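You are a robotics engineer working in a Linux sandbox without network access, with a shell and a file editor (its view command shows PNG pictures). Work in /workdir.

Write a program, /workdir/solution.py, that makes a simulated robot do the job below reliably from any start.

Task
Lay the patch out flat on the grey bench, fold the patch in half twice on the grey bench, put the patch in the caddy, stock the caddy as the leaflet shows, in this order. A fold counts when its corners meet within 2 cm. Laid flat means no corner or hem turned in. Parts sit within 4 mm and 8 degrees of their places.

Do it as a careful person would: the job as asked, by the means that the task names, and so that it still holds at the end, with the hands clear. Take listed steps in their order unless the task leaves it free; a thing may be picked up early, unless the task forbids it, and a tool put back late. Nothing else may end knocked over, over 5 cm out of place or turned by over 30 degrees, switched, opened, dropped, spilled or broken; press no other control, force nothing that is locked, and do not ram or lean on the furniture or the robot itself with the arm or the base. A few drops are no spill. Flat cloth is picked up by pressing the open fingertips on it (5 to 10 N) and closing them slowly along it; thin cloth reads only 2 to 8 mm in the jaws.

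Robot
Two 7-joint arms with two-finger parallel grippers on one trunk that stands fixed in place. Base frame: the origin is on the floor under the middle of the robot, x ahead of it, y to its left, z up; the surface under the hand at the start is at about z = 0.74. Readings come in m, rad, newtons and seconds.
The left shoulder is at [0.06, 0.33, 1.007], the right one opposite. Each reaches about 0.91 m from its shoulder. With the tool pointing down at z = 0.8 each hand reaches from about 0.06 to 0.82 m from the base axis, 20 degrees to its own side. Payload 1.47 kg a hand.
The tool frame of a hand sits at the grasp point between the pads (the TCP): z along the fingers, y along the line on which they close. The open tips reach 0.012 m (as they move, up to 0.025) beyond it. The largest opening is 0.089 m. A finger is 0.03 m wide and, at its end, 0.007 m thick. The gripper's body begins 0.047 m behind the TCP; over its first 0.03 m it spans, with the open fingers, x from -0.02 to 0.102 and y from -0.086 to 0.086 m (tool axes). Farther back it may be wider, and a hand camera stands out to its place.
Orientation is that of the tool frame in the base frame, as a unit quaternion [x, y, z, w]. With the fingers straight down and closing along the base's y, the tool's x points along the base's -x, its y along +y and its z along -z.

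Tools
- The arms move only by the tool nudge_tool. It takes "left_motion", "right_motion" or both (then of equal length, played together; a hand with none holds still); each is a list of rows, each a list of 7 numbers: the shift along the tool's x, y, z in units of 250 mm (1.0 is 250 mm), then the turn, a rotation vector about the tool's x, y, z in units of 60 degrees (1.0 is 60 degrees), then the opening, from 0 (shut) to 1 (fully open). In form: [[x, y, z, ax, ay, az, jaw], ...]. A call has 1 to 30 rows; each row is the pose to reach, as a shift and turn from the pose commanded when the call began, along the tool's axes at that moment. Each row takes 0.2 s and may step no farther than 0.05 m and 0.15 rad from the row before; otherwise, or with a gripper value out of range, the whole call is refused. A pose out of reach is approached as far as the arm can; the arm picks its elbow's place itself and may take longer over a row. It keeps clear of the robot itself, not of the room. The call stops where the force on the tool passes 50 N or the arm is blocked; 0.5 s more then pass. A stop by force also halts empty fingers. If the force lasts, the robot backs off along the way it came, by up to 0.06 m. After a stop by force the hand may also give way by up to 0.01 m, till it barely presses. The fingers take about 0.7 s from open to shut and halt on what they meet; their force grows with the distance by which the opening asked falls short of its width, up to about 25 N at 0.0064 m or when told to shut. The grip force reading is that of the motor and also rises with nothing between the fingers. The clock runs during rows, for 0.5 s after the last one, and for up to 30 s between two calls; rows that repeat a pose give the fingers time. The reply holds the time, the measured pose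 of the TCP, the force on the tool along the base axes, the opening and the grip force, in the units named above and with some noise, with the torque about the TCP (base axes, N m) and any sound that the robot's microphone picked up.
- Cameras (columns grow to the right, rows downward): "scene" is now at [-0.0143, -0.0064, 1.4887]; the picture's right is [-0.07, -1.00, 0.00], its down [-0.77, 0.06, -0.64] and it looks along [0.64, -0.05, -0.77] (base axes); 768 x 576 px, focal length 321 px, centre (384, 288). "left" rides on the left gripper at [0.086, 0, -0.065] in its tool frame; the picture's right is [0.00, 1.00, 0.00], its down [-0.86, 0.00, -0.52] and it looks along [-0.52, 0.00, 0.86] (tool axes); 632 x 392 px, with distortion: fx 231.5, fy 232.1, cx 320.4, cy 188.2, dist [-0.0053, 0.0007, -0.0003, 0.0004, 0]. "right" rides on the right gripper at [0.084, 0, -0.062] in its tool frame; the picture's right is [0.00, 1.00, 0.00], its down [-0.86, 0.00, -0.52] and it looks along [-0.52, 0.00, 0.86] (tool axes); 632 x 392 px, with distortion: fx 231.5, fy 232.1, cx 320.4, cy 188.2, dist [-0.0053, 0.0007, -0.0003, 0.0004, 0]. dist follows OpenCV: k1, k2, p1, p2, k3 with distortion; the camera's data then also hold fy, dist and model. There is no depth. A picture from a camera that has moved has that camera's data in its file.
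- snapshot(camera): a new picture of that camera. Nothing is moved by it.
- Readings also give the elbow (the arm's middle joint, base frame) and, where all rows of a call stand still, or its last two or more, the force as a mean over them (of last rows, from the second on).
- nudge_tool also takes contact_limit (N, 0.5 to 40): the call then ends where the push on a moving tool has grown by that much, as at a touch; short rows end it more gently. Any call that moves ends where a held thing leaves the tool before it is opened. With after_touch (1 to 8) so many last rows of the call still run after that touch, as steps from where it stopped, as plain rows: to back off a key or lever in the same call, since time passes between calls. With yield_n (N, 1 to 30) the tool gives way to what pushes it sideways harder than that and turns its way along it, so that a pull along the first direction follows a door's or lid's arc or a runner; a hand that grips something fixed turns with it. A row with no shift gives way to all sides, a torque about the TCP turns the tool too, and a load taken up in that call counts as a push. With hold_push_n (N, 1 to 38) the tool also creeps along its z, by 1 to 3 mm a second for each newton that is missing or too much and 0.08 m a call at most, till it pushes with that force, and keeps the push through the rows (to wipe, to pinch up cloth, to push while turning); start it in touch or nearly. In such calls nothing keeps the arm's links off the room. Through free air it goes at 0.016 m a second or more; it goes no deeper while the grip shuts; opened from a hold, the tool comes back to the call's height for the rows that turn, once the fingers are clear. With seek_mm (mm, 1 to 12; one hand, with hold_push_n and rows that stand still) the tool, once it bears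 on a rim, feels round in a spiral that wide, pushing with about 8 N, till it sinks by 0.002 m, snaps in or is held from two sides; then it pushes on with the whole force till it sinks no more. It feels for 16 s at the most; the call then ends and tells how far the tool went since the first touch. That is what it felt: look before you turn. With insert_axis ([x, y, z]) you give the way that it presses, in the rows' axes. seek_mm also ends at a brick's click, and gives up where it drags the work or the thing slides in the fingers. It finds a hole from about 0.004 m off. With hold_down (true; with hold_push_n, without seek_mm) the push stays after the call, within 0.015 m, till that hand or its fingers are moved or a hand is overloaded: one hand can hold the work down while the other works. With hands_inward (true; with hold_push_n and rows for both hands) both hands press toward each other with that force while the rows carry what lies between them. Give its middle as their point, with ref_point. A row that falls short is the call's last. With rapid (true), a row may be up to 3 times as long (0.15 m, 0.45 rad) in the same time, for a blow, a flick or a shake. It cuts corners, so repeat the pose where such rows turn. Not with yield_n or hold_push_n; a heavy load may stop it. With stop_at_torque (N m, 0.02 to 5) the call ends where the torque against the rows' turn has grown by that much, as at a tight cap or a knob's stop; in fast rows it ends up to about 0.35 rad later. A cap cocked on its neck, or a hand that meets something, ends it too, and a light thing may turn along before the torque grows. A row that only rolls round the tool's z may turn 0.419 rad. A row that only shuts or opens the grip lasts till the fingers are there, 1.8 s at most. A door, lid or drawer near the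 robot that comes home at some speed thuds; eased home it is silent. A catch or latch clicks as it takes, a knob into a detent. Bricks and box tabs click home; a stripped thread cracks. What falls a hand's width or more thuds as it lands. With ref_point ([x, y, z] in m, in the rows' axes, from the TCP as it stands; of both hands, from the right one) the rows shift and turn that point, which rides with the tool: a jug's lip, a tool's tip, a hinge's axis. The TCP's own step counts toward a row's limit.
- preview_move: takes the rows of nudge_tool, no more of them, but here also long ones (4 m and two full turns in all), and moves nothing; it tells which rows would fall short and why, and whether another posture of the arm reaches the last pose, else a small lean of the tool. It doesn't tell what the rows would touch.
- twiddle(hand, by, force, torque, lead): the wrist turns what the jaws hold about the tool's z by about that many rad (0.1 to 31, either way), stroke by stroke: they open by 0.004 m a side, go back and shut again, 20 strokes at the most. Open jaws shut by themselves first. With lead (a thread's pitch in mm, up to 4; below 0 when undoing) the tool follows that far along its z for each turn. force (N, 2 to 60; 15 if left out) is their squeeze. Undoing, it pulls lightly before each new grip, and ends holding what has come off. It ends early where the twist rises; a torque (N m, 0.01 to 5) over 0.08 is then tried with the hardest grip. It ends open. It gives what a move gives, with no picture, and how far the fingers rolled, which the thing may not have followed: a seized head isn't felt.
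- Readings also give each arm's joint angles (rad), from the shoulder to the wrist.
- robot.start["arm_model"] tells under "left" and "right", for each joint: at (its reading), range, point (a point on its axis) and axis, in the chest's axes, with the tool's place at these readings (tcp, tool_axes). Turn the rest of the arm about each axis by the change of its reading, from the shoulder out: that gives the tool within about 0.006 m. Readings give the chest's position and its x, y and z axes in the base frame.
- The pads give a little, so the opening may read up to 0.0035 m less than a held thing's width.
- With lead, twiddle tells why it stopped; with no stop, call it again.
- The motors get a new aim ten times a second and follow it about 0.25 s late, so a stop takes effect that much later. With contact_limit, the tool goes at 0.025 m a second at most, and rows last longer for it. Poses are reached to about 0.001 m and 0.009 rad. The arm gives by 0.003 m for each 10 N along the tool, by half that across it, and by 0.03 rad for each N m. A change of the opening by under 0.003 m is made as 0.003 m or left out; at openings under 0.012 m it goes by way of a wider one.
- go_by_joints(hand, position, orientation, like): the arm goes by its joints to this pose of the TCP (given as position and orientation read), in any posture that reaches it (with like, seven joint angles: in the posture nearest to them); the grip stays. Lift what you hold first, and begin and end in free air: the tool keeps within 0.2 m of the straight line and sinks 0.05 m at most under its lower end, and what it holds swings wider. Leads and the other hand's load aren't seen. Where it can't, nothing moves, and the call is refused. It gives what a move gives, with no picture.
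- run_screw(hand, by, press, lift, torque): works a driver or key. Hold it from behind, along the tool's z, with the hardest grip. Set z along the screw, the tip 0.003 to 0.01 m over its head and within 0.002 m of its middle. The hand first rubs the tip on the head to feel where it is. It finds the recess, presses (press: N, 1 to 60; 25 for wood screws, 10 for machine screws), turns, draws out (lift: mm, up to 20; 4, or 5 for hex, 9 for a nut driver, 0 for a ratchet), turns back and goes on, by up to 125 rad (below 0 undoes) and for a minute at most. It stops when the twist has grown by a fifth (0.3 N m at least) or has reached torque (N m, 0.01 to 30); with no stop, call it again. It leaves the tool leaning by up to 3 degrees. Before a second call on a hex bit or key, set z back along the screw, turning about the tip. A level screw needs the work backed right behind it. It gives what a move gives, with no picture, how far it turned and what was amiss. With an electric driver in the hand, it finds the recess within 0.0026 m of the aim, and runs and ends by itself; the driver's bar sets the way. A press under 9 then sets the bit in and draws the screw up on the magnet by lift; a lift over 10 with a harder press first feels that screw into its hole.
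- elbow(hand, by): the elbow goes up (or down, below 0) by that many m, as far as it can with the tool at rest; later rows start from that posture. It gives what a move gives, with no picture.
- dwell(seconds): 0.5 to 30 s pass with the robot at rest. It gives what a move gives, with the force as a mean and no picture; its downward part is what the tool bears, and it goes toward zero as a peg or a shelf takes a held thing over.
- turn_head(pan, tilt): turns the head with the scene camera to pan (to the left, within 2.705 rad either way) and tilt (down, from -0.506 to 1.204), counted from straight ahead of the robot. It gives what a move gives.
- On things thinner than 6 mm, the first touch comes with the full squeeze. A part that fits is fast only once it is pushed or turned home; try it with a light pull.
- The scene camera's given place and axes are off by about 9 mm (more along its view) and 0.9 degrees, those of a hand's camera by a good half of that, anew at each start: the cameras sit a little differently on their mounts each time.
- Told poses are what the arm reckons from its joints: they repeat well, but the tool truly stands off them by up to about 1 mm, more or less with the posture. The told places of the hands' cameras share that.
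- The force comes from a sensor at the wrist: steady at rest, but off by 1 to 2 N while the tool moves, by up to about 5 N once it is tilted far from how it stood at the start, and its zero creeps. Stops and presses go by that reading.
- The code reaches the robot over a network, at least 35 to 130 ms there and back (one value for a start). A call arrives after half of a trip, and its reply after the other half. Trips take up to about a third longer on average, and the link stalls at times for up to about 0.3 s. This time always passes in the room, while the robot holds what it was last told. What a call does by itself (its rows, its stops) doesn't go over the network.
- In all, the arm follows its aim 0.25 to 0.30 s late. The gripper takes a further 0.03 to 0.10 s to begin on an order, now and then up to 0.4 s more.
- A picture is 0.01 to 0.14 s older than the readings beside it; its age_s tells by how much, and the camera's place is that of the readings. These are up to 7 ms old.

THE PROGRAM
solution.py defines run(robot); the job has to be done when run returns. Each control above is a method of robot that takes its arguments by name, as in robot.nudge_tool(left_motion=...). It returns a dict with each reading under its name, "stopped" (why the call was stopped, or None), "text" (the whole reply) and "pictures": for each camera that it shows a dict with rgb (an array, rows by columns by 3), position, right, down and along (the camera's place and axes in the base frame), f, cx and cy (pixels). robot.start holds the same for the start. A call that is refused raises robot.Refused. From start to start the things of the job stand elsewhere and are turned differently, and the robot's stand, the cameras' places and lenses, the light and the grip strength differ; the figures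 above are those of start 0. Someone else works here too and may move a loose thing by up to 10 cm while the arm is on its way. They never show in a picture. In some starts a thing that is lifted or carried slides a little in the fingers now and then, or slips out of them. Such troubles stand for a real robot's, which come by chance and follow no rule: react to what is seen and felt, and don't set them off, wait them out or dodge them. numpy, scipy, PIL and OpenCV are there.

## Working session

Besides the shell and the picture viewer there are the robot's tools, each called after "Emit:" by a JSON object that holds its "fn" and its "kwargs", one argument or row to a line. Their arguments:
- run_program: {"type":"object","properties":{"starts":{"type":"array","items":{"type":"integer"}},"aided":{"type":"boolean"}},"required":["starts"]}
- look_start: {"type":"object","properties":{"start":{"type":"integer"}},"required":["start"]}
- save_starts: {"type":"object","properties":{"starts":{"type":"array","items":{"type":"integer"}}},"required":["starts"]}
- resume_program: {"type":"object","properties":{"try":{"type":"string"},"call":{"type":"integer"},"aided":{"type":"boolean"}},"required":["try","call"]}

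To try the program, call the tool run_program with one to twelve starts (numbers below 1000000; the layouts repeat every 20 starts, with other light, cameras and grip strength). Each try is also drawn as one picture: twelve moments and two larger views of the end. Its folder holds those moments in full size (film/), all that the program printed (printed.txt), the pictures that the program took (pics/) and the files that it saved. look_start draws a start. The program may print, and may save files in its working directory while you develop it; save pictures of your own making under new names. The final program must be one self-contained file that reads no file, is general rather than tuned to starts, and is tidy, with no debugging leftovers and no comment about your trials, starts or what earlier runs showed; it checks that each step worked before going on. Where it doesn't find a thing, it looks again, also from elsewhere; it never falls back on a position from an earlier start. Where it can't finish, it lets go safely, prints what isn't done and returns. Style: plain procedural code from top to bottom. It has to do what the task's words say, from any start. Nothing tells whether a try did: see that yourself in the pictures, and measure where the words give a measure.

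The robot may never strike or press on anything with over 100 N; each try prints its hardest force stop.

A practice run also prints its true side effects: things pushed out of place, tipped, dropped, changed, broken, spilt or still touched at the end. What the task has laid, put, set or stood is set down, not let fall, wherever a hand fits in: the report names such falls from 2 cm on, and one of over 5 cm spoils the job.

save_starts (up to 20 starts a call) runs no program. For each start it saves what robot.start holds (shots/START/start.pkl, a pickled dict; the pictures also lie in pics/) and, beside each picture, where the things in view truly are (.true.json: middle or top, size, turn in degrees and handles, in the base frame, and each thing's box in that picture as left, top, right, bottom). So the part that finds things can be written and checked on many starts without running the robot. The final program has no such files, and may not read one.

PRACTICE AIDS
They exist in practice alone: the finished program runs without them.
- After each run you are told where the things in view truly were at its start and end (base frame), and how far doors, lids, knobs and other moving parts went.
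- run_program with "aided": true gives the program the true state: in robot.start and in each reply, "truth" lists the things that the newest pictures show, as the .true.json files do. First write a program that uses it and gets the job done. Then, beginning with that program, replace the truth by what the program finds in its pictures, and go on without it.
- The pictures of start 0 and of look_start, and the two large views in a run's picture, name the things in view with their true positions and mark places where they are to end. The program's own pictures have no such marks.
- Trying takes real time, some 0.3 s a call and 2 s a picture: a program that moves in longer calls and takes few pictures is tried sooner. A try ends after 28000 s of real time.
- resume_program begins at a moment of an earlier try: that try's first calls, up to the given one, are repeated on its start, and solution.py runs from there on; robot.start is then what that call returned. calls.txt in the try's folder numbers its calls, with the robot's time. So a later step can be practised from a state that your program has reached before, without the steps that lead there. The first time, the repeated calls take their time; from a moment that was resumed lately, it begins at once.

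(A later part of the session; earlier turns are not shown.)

```bash
cd /workdir; cat dev/hands.py; cat dev/exp18.py dev/dbg.py dev/mk.sh
```

```text
def width(hand):
    return state["reading"][hand + "_gripper_width"]


def holds(hand):
    return width(hand) > 0.0008


def tips_of(hand):
    p = measured(hand)
    return p[:3] + tips_beyond_tcp(p[6]) * rotation(p).apply([0, 0, 1.0])


def span_now():
    return np.linalg.norm((tips_of("left") - tips_of("right"))[:2])


def middle_now():
    return (tips_of("left") + tips_of("right"))[:2] / 2


def line_now():
    return 90 + wrap(bearing(tips_of("left") - tips_of("right")) - 90)


def slide_fingers(robot, hand, start, end, shift=(0.0, 0.0), force=7):
    """Moves the fingers slowly from one opening to another while they press on the cloth."""
    p, count = measured(hand), max(2, int(abs(end - start) / 0.006))
    rows = [changed(p, jaw=jaw, xy=p[:2] + np.multiply(shift, k / count), heading=p[3] + 0.3 * (k % 2))
            for k, jaw in enumerate(np.linspace(start, end, count + 1))][1:]
    move(robot, {hand: rows + rows[-1:] * 3}, hold_push_n=force)


def hover(robot, grasps, low=False):
    """Brings the open fingers to just above the cloth. A grasp: place, heading, opening, shift while shutting."""
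    for heights, step in (((0.04, 0.04) if low else (0.17, 0.08), 0.045), ((0.028, 0.008), 0.025)):
        if not move(robot, {hand: [tips_at(hand, xy, height, heading, jaw, level=height < 0.1) for height in heights]
                            for hand, (xy, heading, jaw, _) in grasps.items()}, step=step):
            return False
    return True


def gather(robot, hand, jaw, shift=(0.0, 0.0), force=7):
    """Presses the open fingertips on the cloth and closes them along it."""
    move(robot, {hand: [measured(hand)] * 3}, hold_push_n=force - 1)
    slide_fingers(robot, hand, jaw, 0.0, shift, force)


def gather_tight(robot, hand, xy, heading, jaw, force):
    """Gathers the cloth again, a little to the side, where a loop of it props the fingers open."""
    for aside in (0.004, -0.004, 0.002, None):
        gather(robot, hand, jaw, force=force)
        log('GATHER', hand, width(hand), state['reading'][hand+'_grip_force'])  #D
        if aside is None or width(hand) < 0.0075:
            return
        slide_fingers(robot, hand, 0.0, jaw, force=force)
        move(robot, {hand: [changed(measured(hand), z=measured(hand)[2] + 0.012),
                            tips_at(hand, xy + aside * unit(heading + 90), 0.008, heading, jaw, level=True)]})


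def lift_off(robot, hands):
    move(robot, {hand: [changed(measured(hand), z=measured(hand)[2] + 0.025)] for hand in hands})
    return all(holds(hand) for hand in hands)


def pinch(robot, grasps):
    """Pinches the cloth up with each hand. A hand that comes up empty takes more of it."""
    hands = list(grasps)
    for wider in (0.0, 0.016):
        takes = {hand: (grasps[hand][0] + grasps[hand][3] * wider / grasps[hand][2], grasps[hand][1], grasps[hand][2] + wider,
                        grasps[hand][3] * (1 + wider / grasps[hand][2])) for hand in hands}
        if not hover(robot, takes, low=wider > 0):
            return False
        for hand, (_, _, jaw, shift) in takes.items():
            gather(robot, hand, jaw, shift)
        if lift_off(robot, hands):
            return all(holds(hand) for hand in grasps)
        hands = [hand for hand in hands if not holds(hand)]
    return False


def let_go(robot, hands, jaw=0.045):
    move(robot, {hand: [changed(measured(hand), jaw=jaw)] for hand in hands})
    move(robot, {hand: [tips_at(hand, tips_of(hand)[:2], max(0.17, tips_of(hand)[2] - state["bench_z"]), measured(hand)[3], jaw)]
                 for hand in hands})


def park(robot, hand):
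    y, heading = (state["limit"] - 0.27, 45) if hand == "right" else (state["limit"] + 0.5, 0)
    move(robot, {hand: [pose([state["front"] + 0.1, y], 1.06, heading, 0.06)]})
    tidy_posture(robot, hand)


def carry(robot, stations, step=0.045, **options):
    """Takes both hands along, as they stand to each other. A station: the middle between them, the height,
    the bearing from the right hand to the left and the span."""
    line, paths, fine = line_now(), {}, []
    here = np.array([*middle_now(), (tips_of("left") + tips_of("right"))[2] / 2 - state["bench_z"], line, span_now()])
    for xy, height, turn, span in stations:
        there = np.array([*xy, height, turn, span])
        fine += list(np.linspace(here, there, 2 + int(abs(turn - here[3]) / 25))[1:])
        here = there
    for hand, side in (("left", 0.5), ("right", -0.5)):
        heading = measured(hand)[3] - line
        paths[hand] = [tips_at(hand, [x, y] + side * span * unit(turn), height, heading + turn, 0) for x, y, height, turn, span in fine]
    return move(robot, paths, step=step, **options) and holds("left") and holds("right")


def stretch(robot, height, most):
    """Draws the hands apart till the cloth between them is taut, and gives the span that leaves it just slack."""
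    carry(robot, [(middle_now(), height, line_now(), span_now() + most)], step=0.01, contact_limit=2)
    log('STRETCH', span_now())  #D
    return span_now() - 0.006


def vertices_of(outline):
    hull = cv2.convexHull(outline.astype(np.float32))
    points = cv2.approxPolyDP(hull, 0.009, True)[:, 0].astype(float)
    return points if cv2.contourArea(points.astype(np.float32), True) > 0 else points[::-1]


def corner_angle(outline, vertex, reach=0.06):
    """The angle that the outline makes at a vertex, between points so far from it."""
    k = np.argmin(np.linalg.norm(outline - vertex, axis=1))
    arms = []
    for ring in (np.roll(outline, -k, 0), np.roll(outline, -k - 1, 0)[::-1]):
        far = np.linalg.norm(ring - vertex, axis=1)
        arms.append(ring[np.argmax(far > reach)] - ring[np.argmax(far > 0.2 * reach)])
    return abs(wrap(bearing(arms[0]) - bearing(arms[1])))


def hang_and_trail(robot, outline, turn, jaw):
    """Lifts the patch by an outstanding corner and trails it down on the bench."""
    middle, points, state["held_x"] = middle_of(outline), vertices_of(outline), 0.0
    merits = [np.linalg.norm(point - middle) + 0.2 * (point - middle) @ unit(turn) - max(corner_angle(outline, point, 0.04) - 92, 0) / 400
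              for point in points]
    tip = points[np.argmax(merits)]
    inward = unit(bearing(outline[np.abs(np.linalg.norm(outline - tip, axis=1) - 0.05) < 0.004].mean(0) - tip))
    xy = tip + (jaw / 2 + 0.012) * inward
    heading = azimuth("left", xy) + wrap(bearing(inward) + 90 - azimuth("left", xy), 180)
    held = pinch(robot, {"left": (xy, heading, jaw, inward * jaw / 2)})
    if held:
        tail, way = np.array([state["front"] + 0.33, state["limit"] + 0.07]), unit(132)
        over = np.maximum(middle, [state["front"] + 0.1, state["limit"] + 0.08])
        held = (move(robot, {"left": [tips_at("left", over, 0.25, heading, 0), tips_at("left", over, 0.47, heading, 0),
                                      tips_at("left", tail, 0.47, heading, 0)]}) and
                move(robot, {"left": [tips_at("left", tail + way * ahead, height, heading, 0) for ahead, height
                                      in ((-0.01, 0.43), (0.04, 0.36), (0.25, 0.16), (0.43, 0.01))]}, step=0.035))
    let_go(robot, ["left"], jaw)
    return held


def grasp_near(outline, vertex, along, inward, jaw):
    """Where to pinch along an edge, as near to its end as both fingers find cloth under them."""
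    depths = np.arange(-0.012, 0.06, 0.002)
    for gap in np.arange(0.009, 0.06, 0.003):
        under = [depths[[inside(outline, vertex + a * along + d * inward) > 0 for d in depths]]
                 for a in (gap - 0.002, gap + jaw + 0.002)]
        if min(len(run) for run in under) >= 6:
            depth = max(run[0] for run in under) + 0.011
            if min(run[-1] for run in under) >= depth - 0.004:
                return vertex + (gap + jaw / 2) * along + depth * inward
    return None


def clear_of_parts(xy):
    return min(np.linalg.norm(xy - place) for place, _, _ in state["obstacles"]) > 0.06


def turned(v, degrees):
    return np.linalg.norm(v) * unit(bearing(v) + degrees)


def edge_grasps(outline, right, left, inward, jaw):
    """How the hands take the two ends of an edge, and what that costs in lean and twist; None if they can't."""
    line = 90 + wrap(bearing(left - right) - 90)
    left_xy = grasp_near(outline, left, -unit(line), inward, jaw)
    if not -20 < line < 195 or left_xy is None:
        return None
    for swing in np.sign(azimuth("right", right) - line + 90) * np.array([0, 15, 30, 45]):
        heading = line - 90 + swing
        right_xy = grasp_near(outline, right, unit(line + swing), turned(inward, swing), jaw)
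        if right_xy is None or np.linalg.norm(left_xy - right_xy) < 0.19 or not clear_of_parts(right_xy):
            continue
        p = tips_at("right", right_xy, 0.05, heading, jaw, level=True)
        if np.hypot(*p[4:6]) <= 36 and wrist_span("right", p) < 0.635:
            grasps = {"right": (right_xy, heading, jaw, unit(line + swing) * jaw / 2), "left": (left_xy, line - 90, jaw, -unit(line) * jaw / 2)}
            return grasps, np.hypot(*p[4:6]) / 15 + abs(swing) / 20 + abs(line - 90) / 120
    return None


def best_edge(outline, jaw):
    """The edge of the outline that is most like a whole hem, among those that the two hands can take."""
    points, best = vertices_of(outline), None
    for k, skip in np.ndindex(len(points), 3):
        a, b = points[k], points[(k + skip + 1) % len(points)]
        length, along, inward = np.linalg.norm(b - a), unit(bearing(b - a)), unit(bearing(b - a) + 90)
        depths = (outline - a) @ inward
        if not 0.24 < length < 0.48 or depths.min() < -0.035:
            continue
        tenth = np.floor(10 * (outline - a) @ along / length)
        wavy = np.std([0, 0] + [depths[tenth == n].min() for n in range(10)])
        angles = np.array([corner_angle(outline, a), corner_angle(outline, b)])
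        unlike = min(abs(length - SIDE) / 0.015, 3 + abs(length - SIDE) / 0.04) + np.abs(angles - 90).sum() / 20 + wavy / 0.002
        just_held = max(abs(a[0] - state["held_x"]), abs(b[0] - state["held_x"])) < 0.1
        for right, left, away in ((a, b, True), (b, a, depths.max() < 0.21)):
            found = edge_grasps(outline, right, left, inward, jaw)
            if found is None:
                continue
            cost = unlike + found[1] + 8 * just_held + (0 if away else 10 if area_of(outline) > 0.8 * SIDE ** 2 else 0.5)
            log('  edge', np.round(right, 3), np.round(left, 3), 'len %.3f' % length, angles.round(), 'wavy %.4f' % wavy, away, 'cost %.1f' % cost, 'unlike %.1f' % unlike)  #D
            if best is None or cost < best["cost"]:
                best = dict(cost=cost, inward=inward, hem=depths.max() > 0.21, away=away, jaw=jaw, grasps=found[0])
    return best


def smooth_out(robot, hand, jaw, outward):
    """Sets a pinch down and opens it along the bench, so that the outer finger draws the pleat out."""
    p = measured(hand)
    across = unit(p[3] + 90)
    move(robot, {hand: [p] * 3}, hold_push_n=4)
    slide_fingers(robot, hand, 0.0, jaw, across * np.sign(across @ outward) * jaw / 2, 5)


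def set_down(robot):
    """Lowers what a hand still holds onto the free part of the bench and lets go."""
    for hand, other in (("left", "right"), ("right", "left")):
        if holds(hand) and state["pose"][hand][6] == 0 and tips_of(hand)[2] > state["bench_z"] + 0.06:
            let_go(robot, [other])
            park(robot, other)
            heading, xy = measured(hand)[3], work_middle() - [0, 0.05 if hand == "right" else 0]
            move(robot, {hand: [tips_at(hand, tips_of(hand)[:2], 0.45, heading, 0), tips_at(hand, xy, 0.45, heading, 0),
                                tips_at(hand, xy + [-0.08, 0.05], 0.03, heading, 0)]})
            let_go(robot, [hand])


def lay_by_edge(robot, edge):
    """Lifts the patch by the two ends of an edge and draws it down on the bench with the same face up. Drawn away
    from the robot, it runs over the bench's front edge, which combs out the hem that trails."""
    front, held = state["front"], pinch(robot, edge["grasps"])
    if edge["away"]:
        track = [(-0.03, 0.4), (-0.03, 0.23), (0.1, 0.17), (0.22, 0.05), (0.3, 0.025), (0.345, 0.006)]
    else:
        track = [(0.42, 0.38), (0.42, 0.35), (0.38, 0.31), (0.23, 0.155), (0.09, 0.035), (0.05, 0.006)]
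    y = state["limit"] + (0.05 if edge["hem"] else 0.09)
    if held:
        span = span_now()
        over = np.maximum(middle_now() + 0.08 * edge["inward"], [front + 0.05, y + 0.02 + span / 2 * np.sin(np.radians(line_now()))])
        held = carry(robot, [(over, 0.2, line_now(), span), (over, 0.38, line_now(), span),
                             ([front + track[0][0], y + span / 2 + 0.02], track[0][1], 90, span)])
    if held:
        span, state["held_x"] = stretch(robot, track[0][1], 0.11), front + track[-1][0]
        held = carry(robot, [([front + ahead, y + span / 2], height, 90, span) for ahead, height in track[1:]], step=0.035)
    if held and edge["hem"]:
        for hand, outward in (("right", unit(-90)), ("left", unit(90))):
            smooth_out(robot, hand, edge["jaw"] + 0.01, outward)
    set_down(robot)
    let_go(robot, ["left", "right"], edge["jaw"] + 0.01)
    park(robot, "right")
    return held


def corner_gaps(outline):
    """For each corner of the outline's box, the way from it to the nearest point of the outline."""
    return np.array([outline[np.argmin(np.linalg.norm(outline - corner, axis=1))] - corner for corner in box_of(outline)])


def lies_flat(outline, slack):
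    corners, box = corners_of(outline), box_of(outline)
    log('FLAT?', 'area %.4f' % area_of(outline), np.round(sides_of(corners), 3), np.round(np.linalg.norm(corner_gaps(outline), axis=1), 3), np.round(1000*np.array(truth()['own_corners'])[:,2]-740), truth()['lies_open'], np.round(sides_of(np.array(truth()['own_corners'])), 3))  #D
    return area_of(outline) > 0.965 * SIDE ** 2 and np.linalg.norm(corner_gaps(outline), axis=1).max() < slack


def work_middle():
    return np.array([state["front"] + 0.2, state["limit"] + 0.18])


def lay_flat(robot, outline):
    """Shakes out and lays down the patch, each time by the best hem in sight, till it lies flat."""
    best, stale, jaw = 0.0, 2, 0.036
    for attempt in range(10):
        if outline is None or lies_flat(outline, 0.013 + 0.001 * max(attempt - 5, 0)):
            return outline
        area = area_of(outline)
        edge = best_edge(outline, jaw) if stale < (6 if area > 0.8 * SIDE ** 2 else 2) else None
        log('ACTION', attempt, 'edge' if edge else 'hang', edge and edge['hem'], jaw)  #D
        held = lay_by_edge(robot, edge) if edge else hang_and_trail(robot, outline, 20 + 130 * attempt, jaw + 0.008)
        jaw = 0.036 if held else min(jaw + 0.01, 0.066)
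        outline = see_patch(robot, work_middle())
        if not held:
            stale += 0.7
        elif outline is not None:
            stale = 0 if not edge or area_of(outline) > 1.06 * best else stale + 1
            best = area_of(outline) if not edge else max(best, area_of(outline))
    return outline if outline is not None and lies_flat(outline, 0.02) else None


def fold_over(robot, right, left, headings, jaw, force, crease, line, way, length):
    """Pinches the patch at both ends of a line, lifts it till it hangs double, and lays it down with the crease at
    that place and bearing, drawing it that way."""
    grasps = {"right": (right, headings[0], jaw, None), "left": (left, headings[1], jaw, None)}
    held, start = hover(robot, grasps), crease - way * (length + 0.04)
    if held:
        for hand, (xy, heading, _, _) in grasps.items():
            gather_tight(robot, hand, xy, heading, jaw, force)
        gaps(robot, 'gathered')  #D
        held = lift_off(robot, grasps)
    if held:
        span = span_now()
        held = carry(robot, [(middle_now(), length + 0.04, line_now(), span), (start, length + 0.04, line, span)])
    if held:
        span = stretch(robot, length + 0.04, 0.04)
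        gaps(robot, 'hang')  #D
        held = carry(robot, [(start + way * ahead, height, line, span) for ahead, height in
                             ((-0.005, length + 0.01), (0.05, length - 0.03), (0.1, 0.5 * length), (length + 0.02, 0.035), (length + 0.04, 0.011))],
                     step=0.03)
    set_down(robot)
    move(robot, {hand: [changed(measured(hand), jaw=0.03)] for hand in grasps})
    move(robot, {hand: [changed(measured(hand), z=measured(hand)[2] + 0.04, xy=measured(hand)[:2] + way * 0.015)] for hand in grasps})
    let_go(robot, grasps, 0.03)
    park(robot, "right")
    return see_patch(robot, crease - way * length / 2)


def strip_place():
    """The bearing and the crease's middle for the once folded patch: near enough for the right hand to fold it again."""
    for line in range(40, 20, -2):
        corner = np.array([state["front"] + 0.02 + 0.165 * np.sin(np.radians(line)), state["limit"] + 0.015])
        hem = corner + 0.165 * unit(line)
        if np.linalg.norm(hem + 0.014 * unit(line + 90) - SHOULDER["right"]) < 0.7:
            break
    return line, hem + 0.16 * unit(line + 90)


def first_fold(robot, outline):
    right, left = middle_line(outline, 90)
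    line, (turn, crease) = bearing(left - right), strip_place()
    log('FOLD1', right.round(4), left.round(4), truth()['own_corners'])  #D
    back, inward = 0.005 * unit(line - 90), 0.012 * unit(line)
    return fold_over(robot, right + inward + back, left - inward + back, (line, line), 0.038, 7, crease, turn, unit(turn + 90), 0.155)


def second_fold(robot, outline):
    right, left = middle_line(outline, 120)
    line, crease = bearing(left - right), np.array([state["front"] + 0.23, state["limit"] + 0.13])
    log('FOLD2', right.round(4), left.round(4), truth()['own_corners'])  #D
    back, inward = 0.005 * unit(line + 90), 0.012 * unit(line)
    return fold_over(robot, right + inward + back, left - 0.7 * inward + back, (line - 180, line), 0.055, 11, crease, 95, unit(5), 0.15)


def put_in_caddy(robot, outline, tray):
    """Takes the folded patch by its four loose corners and trails it down in the caddy's tray."""
    corners, jaw = hem_corners(outline), 0.05
    k = np.argmin(corners @ unit(50))
    inward = unit(bearing(corners[k - 2] - corners[k]))
    heading, floor = bearing(inward) + 90, 0.006
    if not pinch(robot, {"right": (corners[k] + inward * (jaw / 2 + 0.02), heading, jaw, inward * jaw / 2)}):
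        let_go(robot, ["right"])
        return False
    xy, end, way = tips_of("right")[:2], tray - 0.047 * unit(45), unit(45)
    move(robot, {"right": [tips_at("right", xy + 0.04 * inward, 0.1, heading, 0), tips_at("right", xy + 0.09 * inward, 0.2, heading, 0),
                           tips_at("right", xy + 0.09 * inward, 0.33, heading, 0), tips_at("right", end + 0.17 * way, 0.33, 135, 0)]})
    gaps(robot, 'carried')  #D
    move(robot, {"right": [tips_at("right", end + ahead * way, floor + height, 135, 0) for ahead, height in
                           ((0.17, 0.19), (0.14, 0.15), (0.08, 0.09), (0.02, 0.035), (0.0, 0.012))]}, step=0.03)
    let_go(robot, ["right"], jaw)
    return True

def calibrate_left(robot):
    cams=[]
    for xy,z,heading,lean in [((0.32,0.28),1.10,-20,30),((0.50,0.30),1.04,-80,30),((0.45,0.10),1.05,-150,15),((0.32,-0.05),1.0,-30,35),((0.40,0.0),1.07,60,10),((0.45,0.12),0.98,0,40)]:
        cams.append(look(robot,'left',pose(xy,z,heading,JAW_MAX,lean*unit(heading))))
    state['mount']['left']=mount_error(cams)

def shape(label,o):
    log(label,'box',np.round(sides_of(box_of(o)),3),'area %.4f'%area_of(o),'hems',np.round(sides_of(hem_corners(o)),3),'gaps',np.round(np.linalg.norm(corner_gaps(o),axis=1),3))

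def run(robot):
    begin(robot); true_survey()
    c=truth()['centre'][:2]; b=truth('grey bench')['top']; tray=np.array([b[0]-.182,b[1]-.33])
    settle_posture(robot,'right',pose([0.33,-0.42],1.05,20,JAW_MAX))
    settle_posture(robot,'left',pose([0.35,0.25],1.08,0,JAW_MAX))
    calibrate_left(robot)
    o=lay_flat(robot,see_patch(robot,c))
    print('flat',o is not None, truth()['lies_open'], state['reading']['clock'])
    if o is None: return
    log('STAGE flat',state['reading']['clock'])
    o=first_fold(robot,o); gaps(robot,'fold1'); shape('STRIP',o)
    log('STAGE strip',state['reading']['clock'])
    o=second_fold(robot,o); gaps(robot,'fold2'); shape('SQUARE',o)
    log('STAGE square',state['reading']['clock'])
    park(robot,'left')
    put_in_caddy(robot,o,tray)
    keep('tray',look(robot,'right',pose(tray-[0.06,0],0.95,0,JAW_MAX,(22,0)))); gaps(robot,'tray')

import time, pickle, os
_T0=time.time()
def log(*a):
    with open('log.txt','a') as f: print(*a,file=f)
def trace(hands):
    r=state['reading']
    extra=[l for l in r['text'].split('\n') if not l.startswith(('left_','right_','chest','head','clock')) and 'joints allow' not in l]
    log('%6.1f (%5.0f)'%(r['clock'],time.time()-_T0), r['stopped'] or '', *[f"{h[0]} {np.round(measured(h)[:3],4).tolist()} {np.round(measured(h)[3:6]).tolist()} F{r[h+'_force']} w{r[h+'_gripper_width']} g{r[h+'_grip_force']} q{np.round(r[h+'_joint angles'],1).tolist()}" for h in hands], *extra)
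def truth(name='patch'):
    for t in state.get('truth') or []:
        if t['name']==name: return t
_N=[0]
def keep(label,cam):
    t=truth()
    _N[0]+=1
    log('PIC',_N[0],label,t and (t['own_corners'],t['lies_open'],t['top_z']))
    pickle.dump({'cam':cam,'truth':state.get('truth'),'label':label},open('k%03d_%s.pkl'%(_N[0],label),'wb'))
def begin(robot):
    state['reading']=robot.start
    state['truth']=robot.start.get('truth')
    for h in ('left','right'):
        r=robot.start
        sign = -1 if h == "left" else 1
        q=r[h+'_joint angles']
        state['pose'][h]=pose(r[h+'_position'],0,azimuth(h,r[h+'_position'])-sign*np.degrees(q[6]), 0.0 if r[h+'_grip_force']>10 else r[h+'_gripper_width'])
        state['pose'][h]=measured(h)
def own_corners(robot):
    snapshot(robot,'scene'); t=truth()
    if t is None:
        for c in ('left','right'):
            snapshot(robot,c); t=t or truth()
    return np.array(t['own_corners']) if t else np.zeros((4,3))
def gaps(robot,label):
    c=own_corners(robot); t=truth() or {}
    d=np.linalg.norm(c[:,None]-c[None],axis=2)
    log('GAPS',label,np.round(1000*(c-c[0]))[1:].astype(int).tolist(),'max %.0f pairs %.0f'%(1000*d.max(),1000*min(max(d[0,1],d[2,3]),max(d[0,3],d[1,2]))),t.get('lies_open'),t.get('top_z')); return c
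def true_survey():
    b=truth('grey bench')['top']; state['front']=b[0]-0.355; state['left_edge']=b[1]+0.62; state['held_x']=0
    parts=[t for t in state['truth'] if 'tilt' in t and t['name'] not in ('leaflet','caddy')]
    state['obstacles']=[(np.array(t['centre'][:2]),max(t['size'][:2])/2,t['size'][2]) for t in parts]
    lf=truth('leaflet')
    state['limit']=max([t['centre'][1]+(0.07 if t['size'][2]>0.06 else 0.055) for t in parts]+[0.0,lf['centre'][1]+0.26 if lf else b[1]+0.12])
    log('SURVEY',state['front'],state['limit'])
#!/bin/bash
cd /workdir; cat dev/core.py dev/calib.py dev/cloth.py dev/hands.py dev/dbg.py dev/$1.py > solution.py; echo "$2" >> solution.py
```

```bash
cd /workdir; cat dev/seq.py dev/km.py; ls runs/030_start15; python3 - <<'E'
import pickle,glob
f=sorted(glob.glob('runs/030_start15/k*tray.pkl'))[0]
d=pickle.load(open(f,'rb'))
for t in d['truth']: print(t)
E
```

```text
import glob,subprocess,sys
# seq.py run n scale starts...
run,n,sc=sys.argv[1],int(sys.argv[2]),sys.argv[3]; first=0
if sys.argv[4].startswith('+'): first=int(sys.argv[4]); del sys.argv[4]
fs=[]
for s in sys.argv[4:]:
    a=sorted(glob.glob(f'/workdir/runs/{run}_start{s}/k*see.pkl'))[first:]
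    fs+=(a+[a[-1]]*n)[:n]
subprocess.run(['python3','/workdir/dev/km.py','/tmp/m.png',str(n),sc,'crop=150,0,470,290']+fs)
import sys,glob,pickle,re,numpy as np,cv2,os
sys.path.insert(0,'/workdir/dev')
from core import project
# usage: km.py out cols scale [crop=l,t,r,b] files...
out,cols,sc=sys.argv[1],int(sys.argv[2]),float(sys.argv[3]); fs=sys.argv[4:]
crop=(0,0,632,392)
if fs[0].startswith('crop='): crop=tuple(map(int,fs[0][5:].split(',')));fs=fs[1:]
w,h=int((crop[2]-crop[0])*sc),int((crop[3]-crop[1])*sc)
W=np.zeros((((len(fs)+cols-1)//cols)*h,cols*w,3),np.uint8)
for i,f in enumerate(fs):
    d=pickle.load(open(f,'rb'));cam=d['cam'];im=cam['rgb'].copy()
    off=np.array([68,40]) if im.shape[0]==576 else np.array([0,0])
    im=im[off[1]:off[1]+392,off[0]:off[0]+632][crop[1]:crop[3],crop[0]:crop[2]]
    im=cv2.resize(im,(w,h),interpolation=cv2.INTER_CUBIC if sc>1 else cv2.INTER_AREA)
    txt=re.search(r'start(\d+)',f).group(1)+' '+os.path.basename(f)[1:-4]
    for t in d['truth'] or []:
        if t['name']=='patch':
            txt+=' %.2f'%t['lies_open']
            for k,uv in enumerate((project(cam,t['own_corners'])-off-crop[:2])*sc):
                if np.abs(uv).max()<5000:
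                    cv2.circle(im,tuple(int(v) for v in uv),2,(255,0,0),-1);cv2.putText(im,str(k),(int(uv[0])+3,int(uv[1])-3),0,0.4,(255,255,0),1)
    cv2.putText(im,txt,(3,12),0,0.45,(0,0,0),3);cv2.putText(im,txt,(3,12),0,0.45,(255,255,0),1)
    W[(i//cols)*h:(i//cols+1)*h,(i%cols)*w:(i%cols+1)*w]=im
cv2.imwrite(out,W[...,::-1])
calls.txt
film
film.png
k001_see.pkl
k002_see.pkl
k003_see.pkl
k004_see.pkl
k005_see.pkl
k006_see.pkl
k007_see.pkl
k008_see.pkl
k009_see.pkl
k010_see.pkl
k011_tray.pkl
log.txt
pics
printed.txt
solution.py
{'name': 'patch', 'centre': [0.395, -0.36, 0.757], 'corners': [[0.312, -0.39, 0.758], [0.473, -0.456, 0.75], [0.482, -0.304, 0.779], [0.336, -0.27, 0.759]], 'top_z': 0.779, 'own_corners': [[0.331, -0.412, 0.747], [0.335, -0.418, 0.747], [0.346, -0.395, 0.747], [0.31, -0.382, 0.747]], 'lies_open': 0.25}
{'name': 'grey bench', 'top': [0.575, -0.05, 0.74], 'size': [1.24, 0.71], 'yaw': -90.0}
{'name': 'caddy', 'top': [0.393, -0.38, 0.746], 'size': [0.25, 0.22], 'yaw': -90.0}
{'name': 'eyelet tin', 'centre': [0.535, -0.107, 0.76], 'size': [0.033, 0.033, 0.041], 'yaw': -13.0, 'tilt': 0, 'foot_top_z': [0.74, 0.781]}
{'name': 'needle case', 'centre': [0.405, -0.035, 0.771], 'size': [0.022, 0.022, 0.062], 'yaw': 114.0, 'tilt': 0, 'foot_top_z': [0.74, 0.802]}
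{'name': 'twine spool', 'centre': [0.271, -0.088, 0.768], 'size': [0.027, 0.027, 0.056], 'yaw': 7.0, 'tilt': 0, 'foot_top_z': [0.74, 0.796]}
{'name': 'beeswax block', 'centre': [0.352, 0.025, 0.761], 'size': [0.02, 0.028, 0.042], 'yaw': -43.0, 'tilt': 0, 'foot_top_z': [0.74, 0.782]}
{'name': 'pole splint', 'centre': [0.414, -0.08, 0.773], 'size': [0.016, 0.016, 0.066], 'yaw': -71.0, 'tilt': 0, 'foot_top_z': [0.74, 0.806]}
{'name': 'seam sealer bottle', 'centre': [0.486, 0.025, 0.775], 'size': [0.024, 0.024, 0.07], 'yaw': -8.0, 'tilt': 0, 'foot_top_z': [0.74, 0.81]}
{'name': 'patch tape roll', 'centre': [0.538, -0.199, 0.755], 'size': [0.044, 0.044, 0.03], 'yaw': -33.0, 'tilt': 0, 'foot_top_z': [0.74, 0.77]}
{'name': 'caddy', 'centre': [0.425, -0.38, 0.762], 'size': [0.266, 0.3, 0.044], 'yaw': -90.0, 'tilt': 0, 'foot_top_z': [0.74, 0.784]}
{'name': 'leaflet', 'centre': [0.726, -0.319, 0.873], 'size': [0.42, 0.193, 0.265], 'yaw': -79.0, 'tilt': 0, 'foot_top_z': [0.74, 1.005]}
```

```bash
cd /workdir; python3 dev/seq.py 030 4 0.6 1 6 7 11 15 17
```

```text
(no output)
```

View /tmp/m.png

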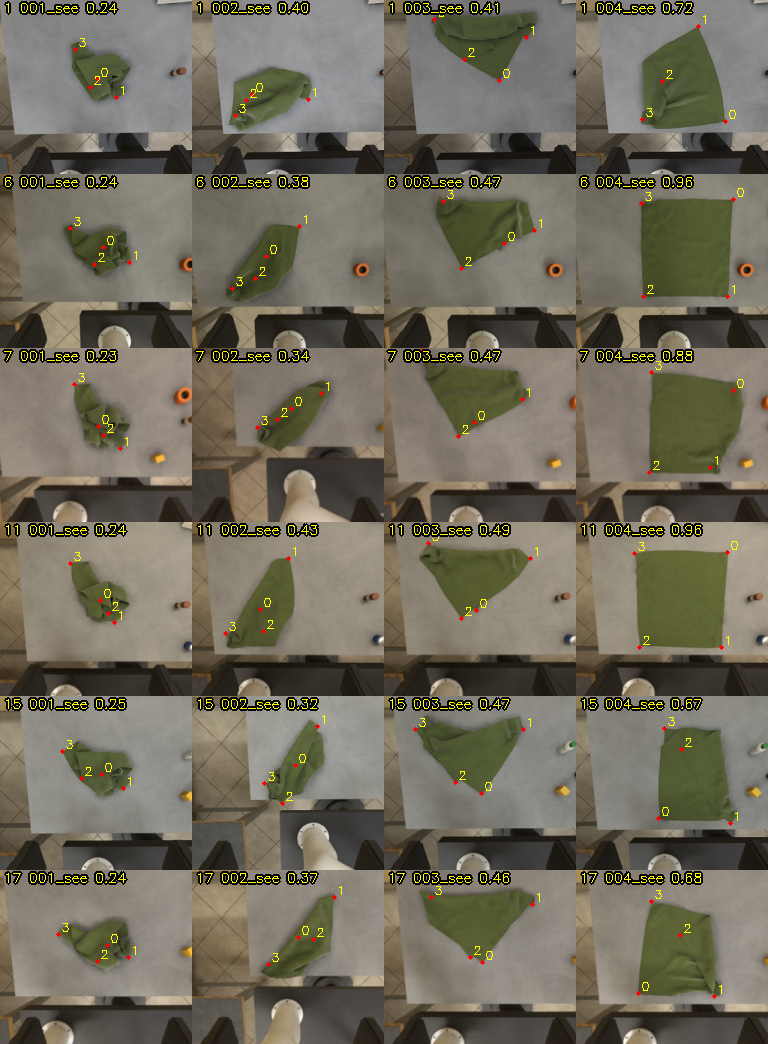

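```bash
cd /workdir; cat > dev/last.py <<'E'
import glob,subprocess,sys
run,n,sc=sys.argv[1],int(sys.argv[2]),sys.argv[3]
fs=[]
for s in sys.argv[4:]:
    a=sorted(glob.glob(f'/workdir/runs/{run}_start{s}/k*.pkl'))[-n:]
    fs+=(a+[a[-1]]*n)[:n]
subprocess.run(['python3','/workdir/dev/km.py','/tmp/m.png',str(n),sc,'crop=190,20,450,260']+fs)
E
python3 dev/last.py 030 4 1.1 1 6 7 11 15 17
```

```text
(no output)
```

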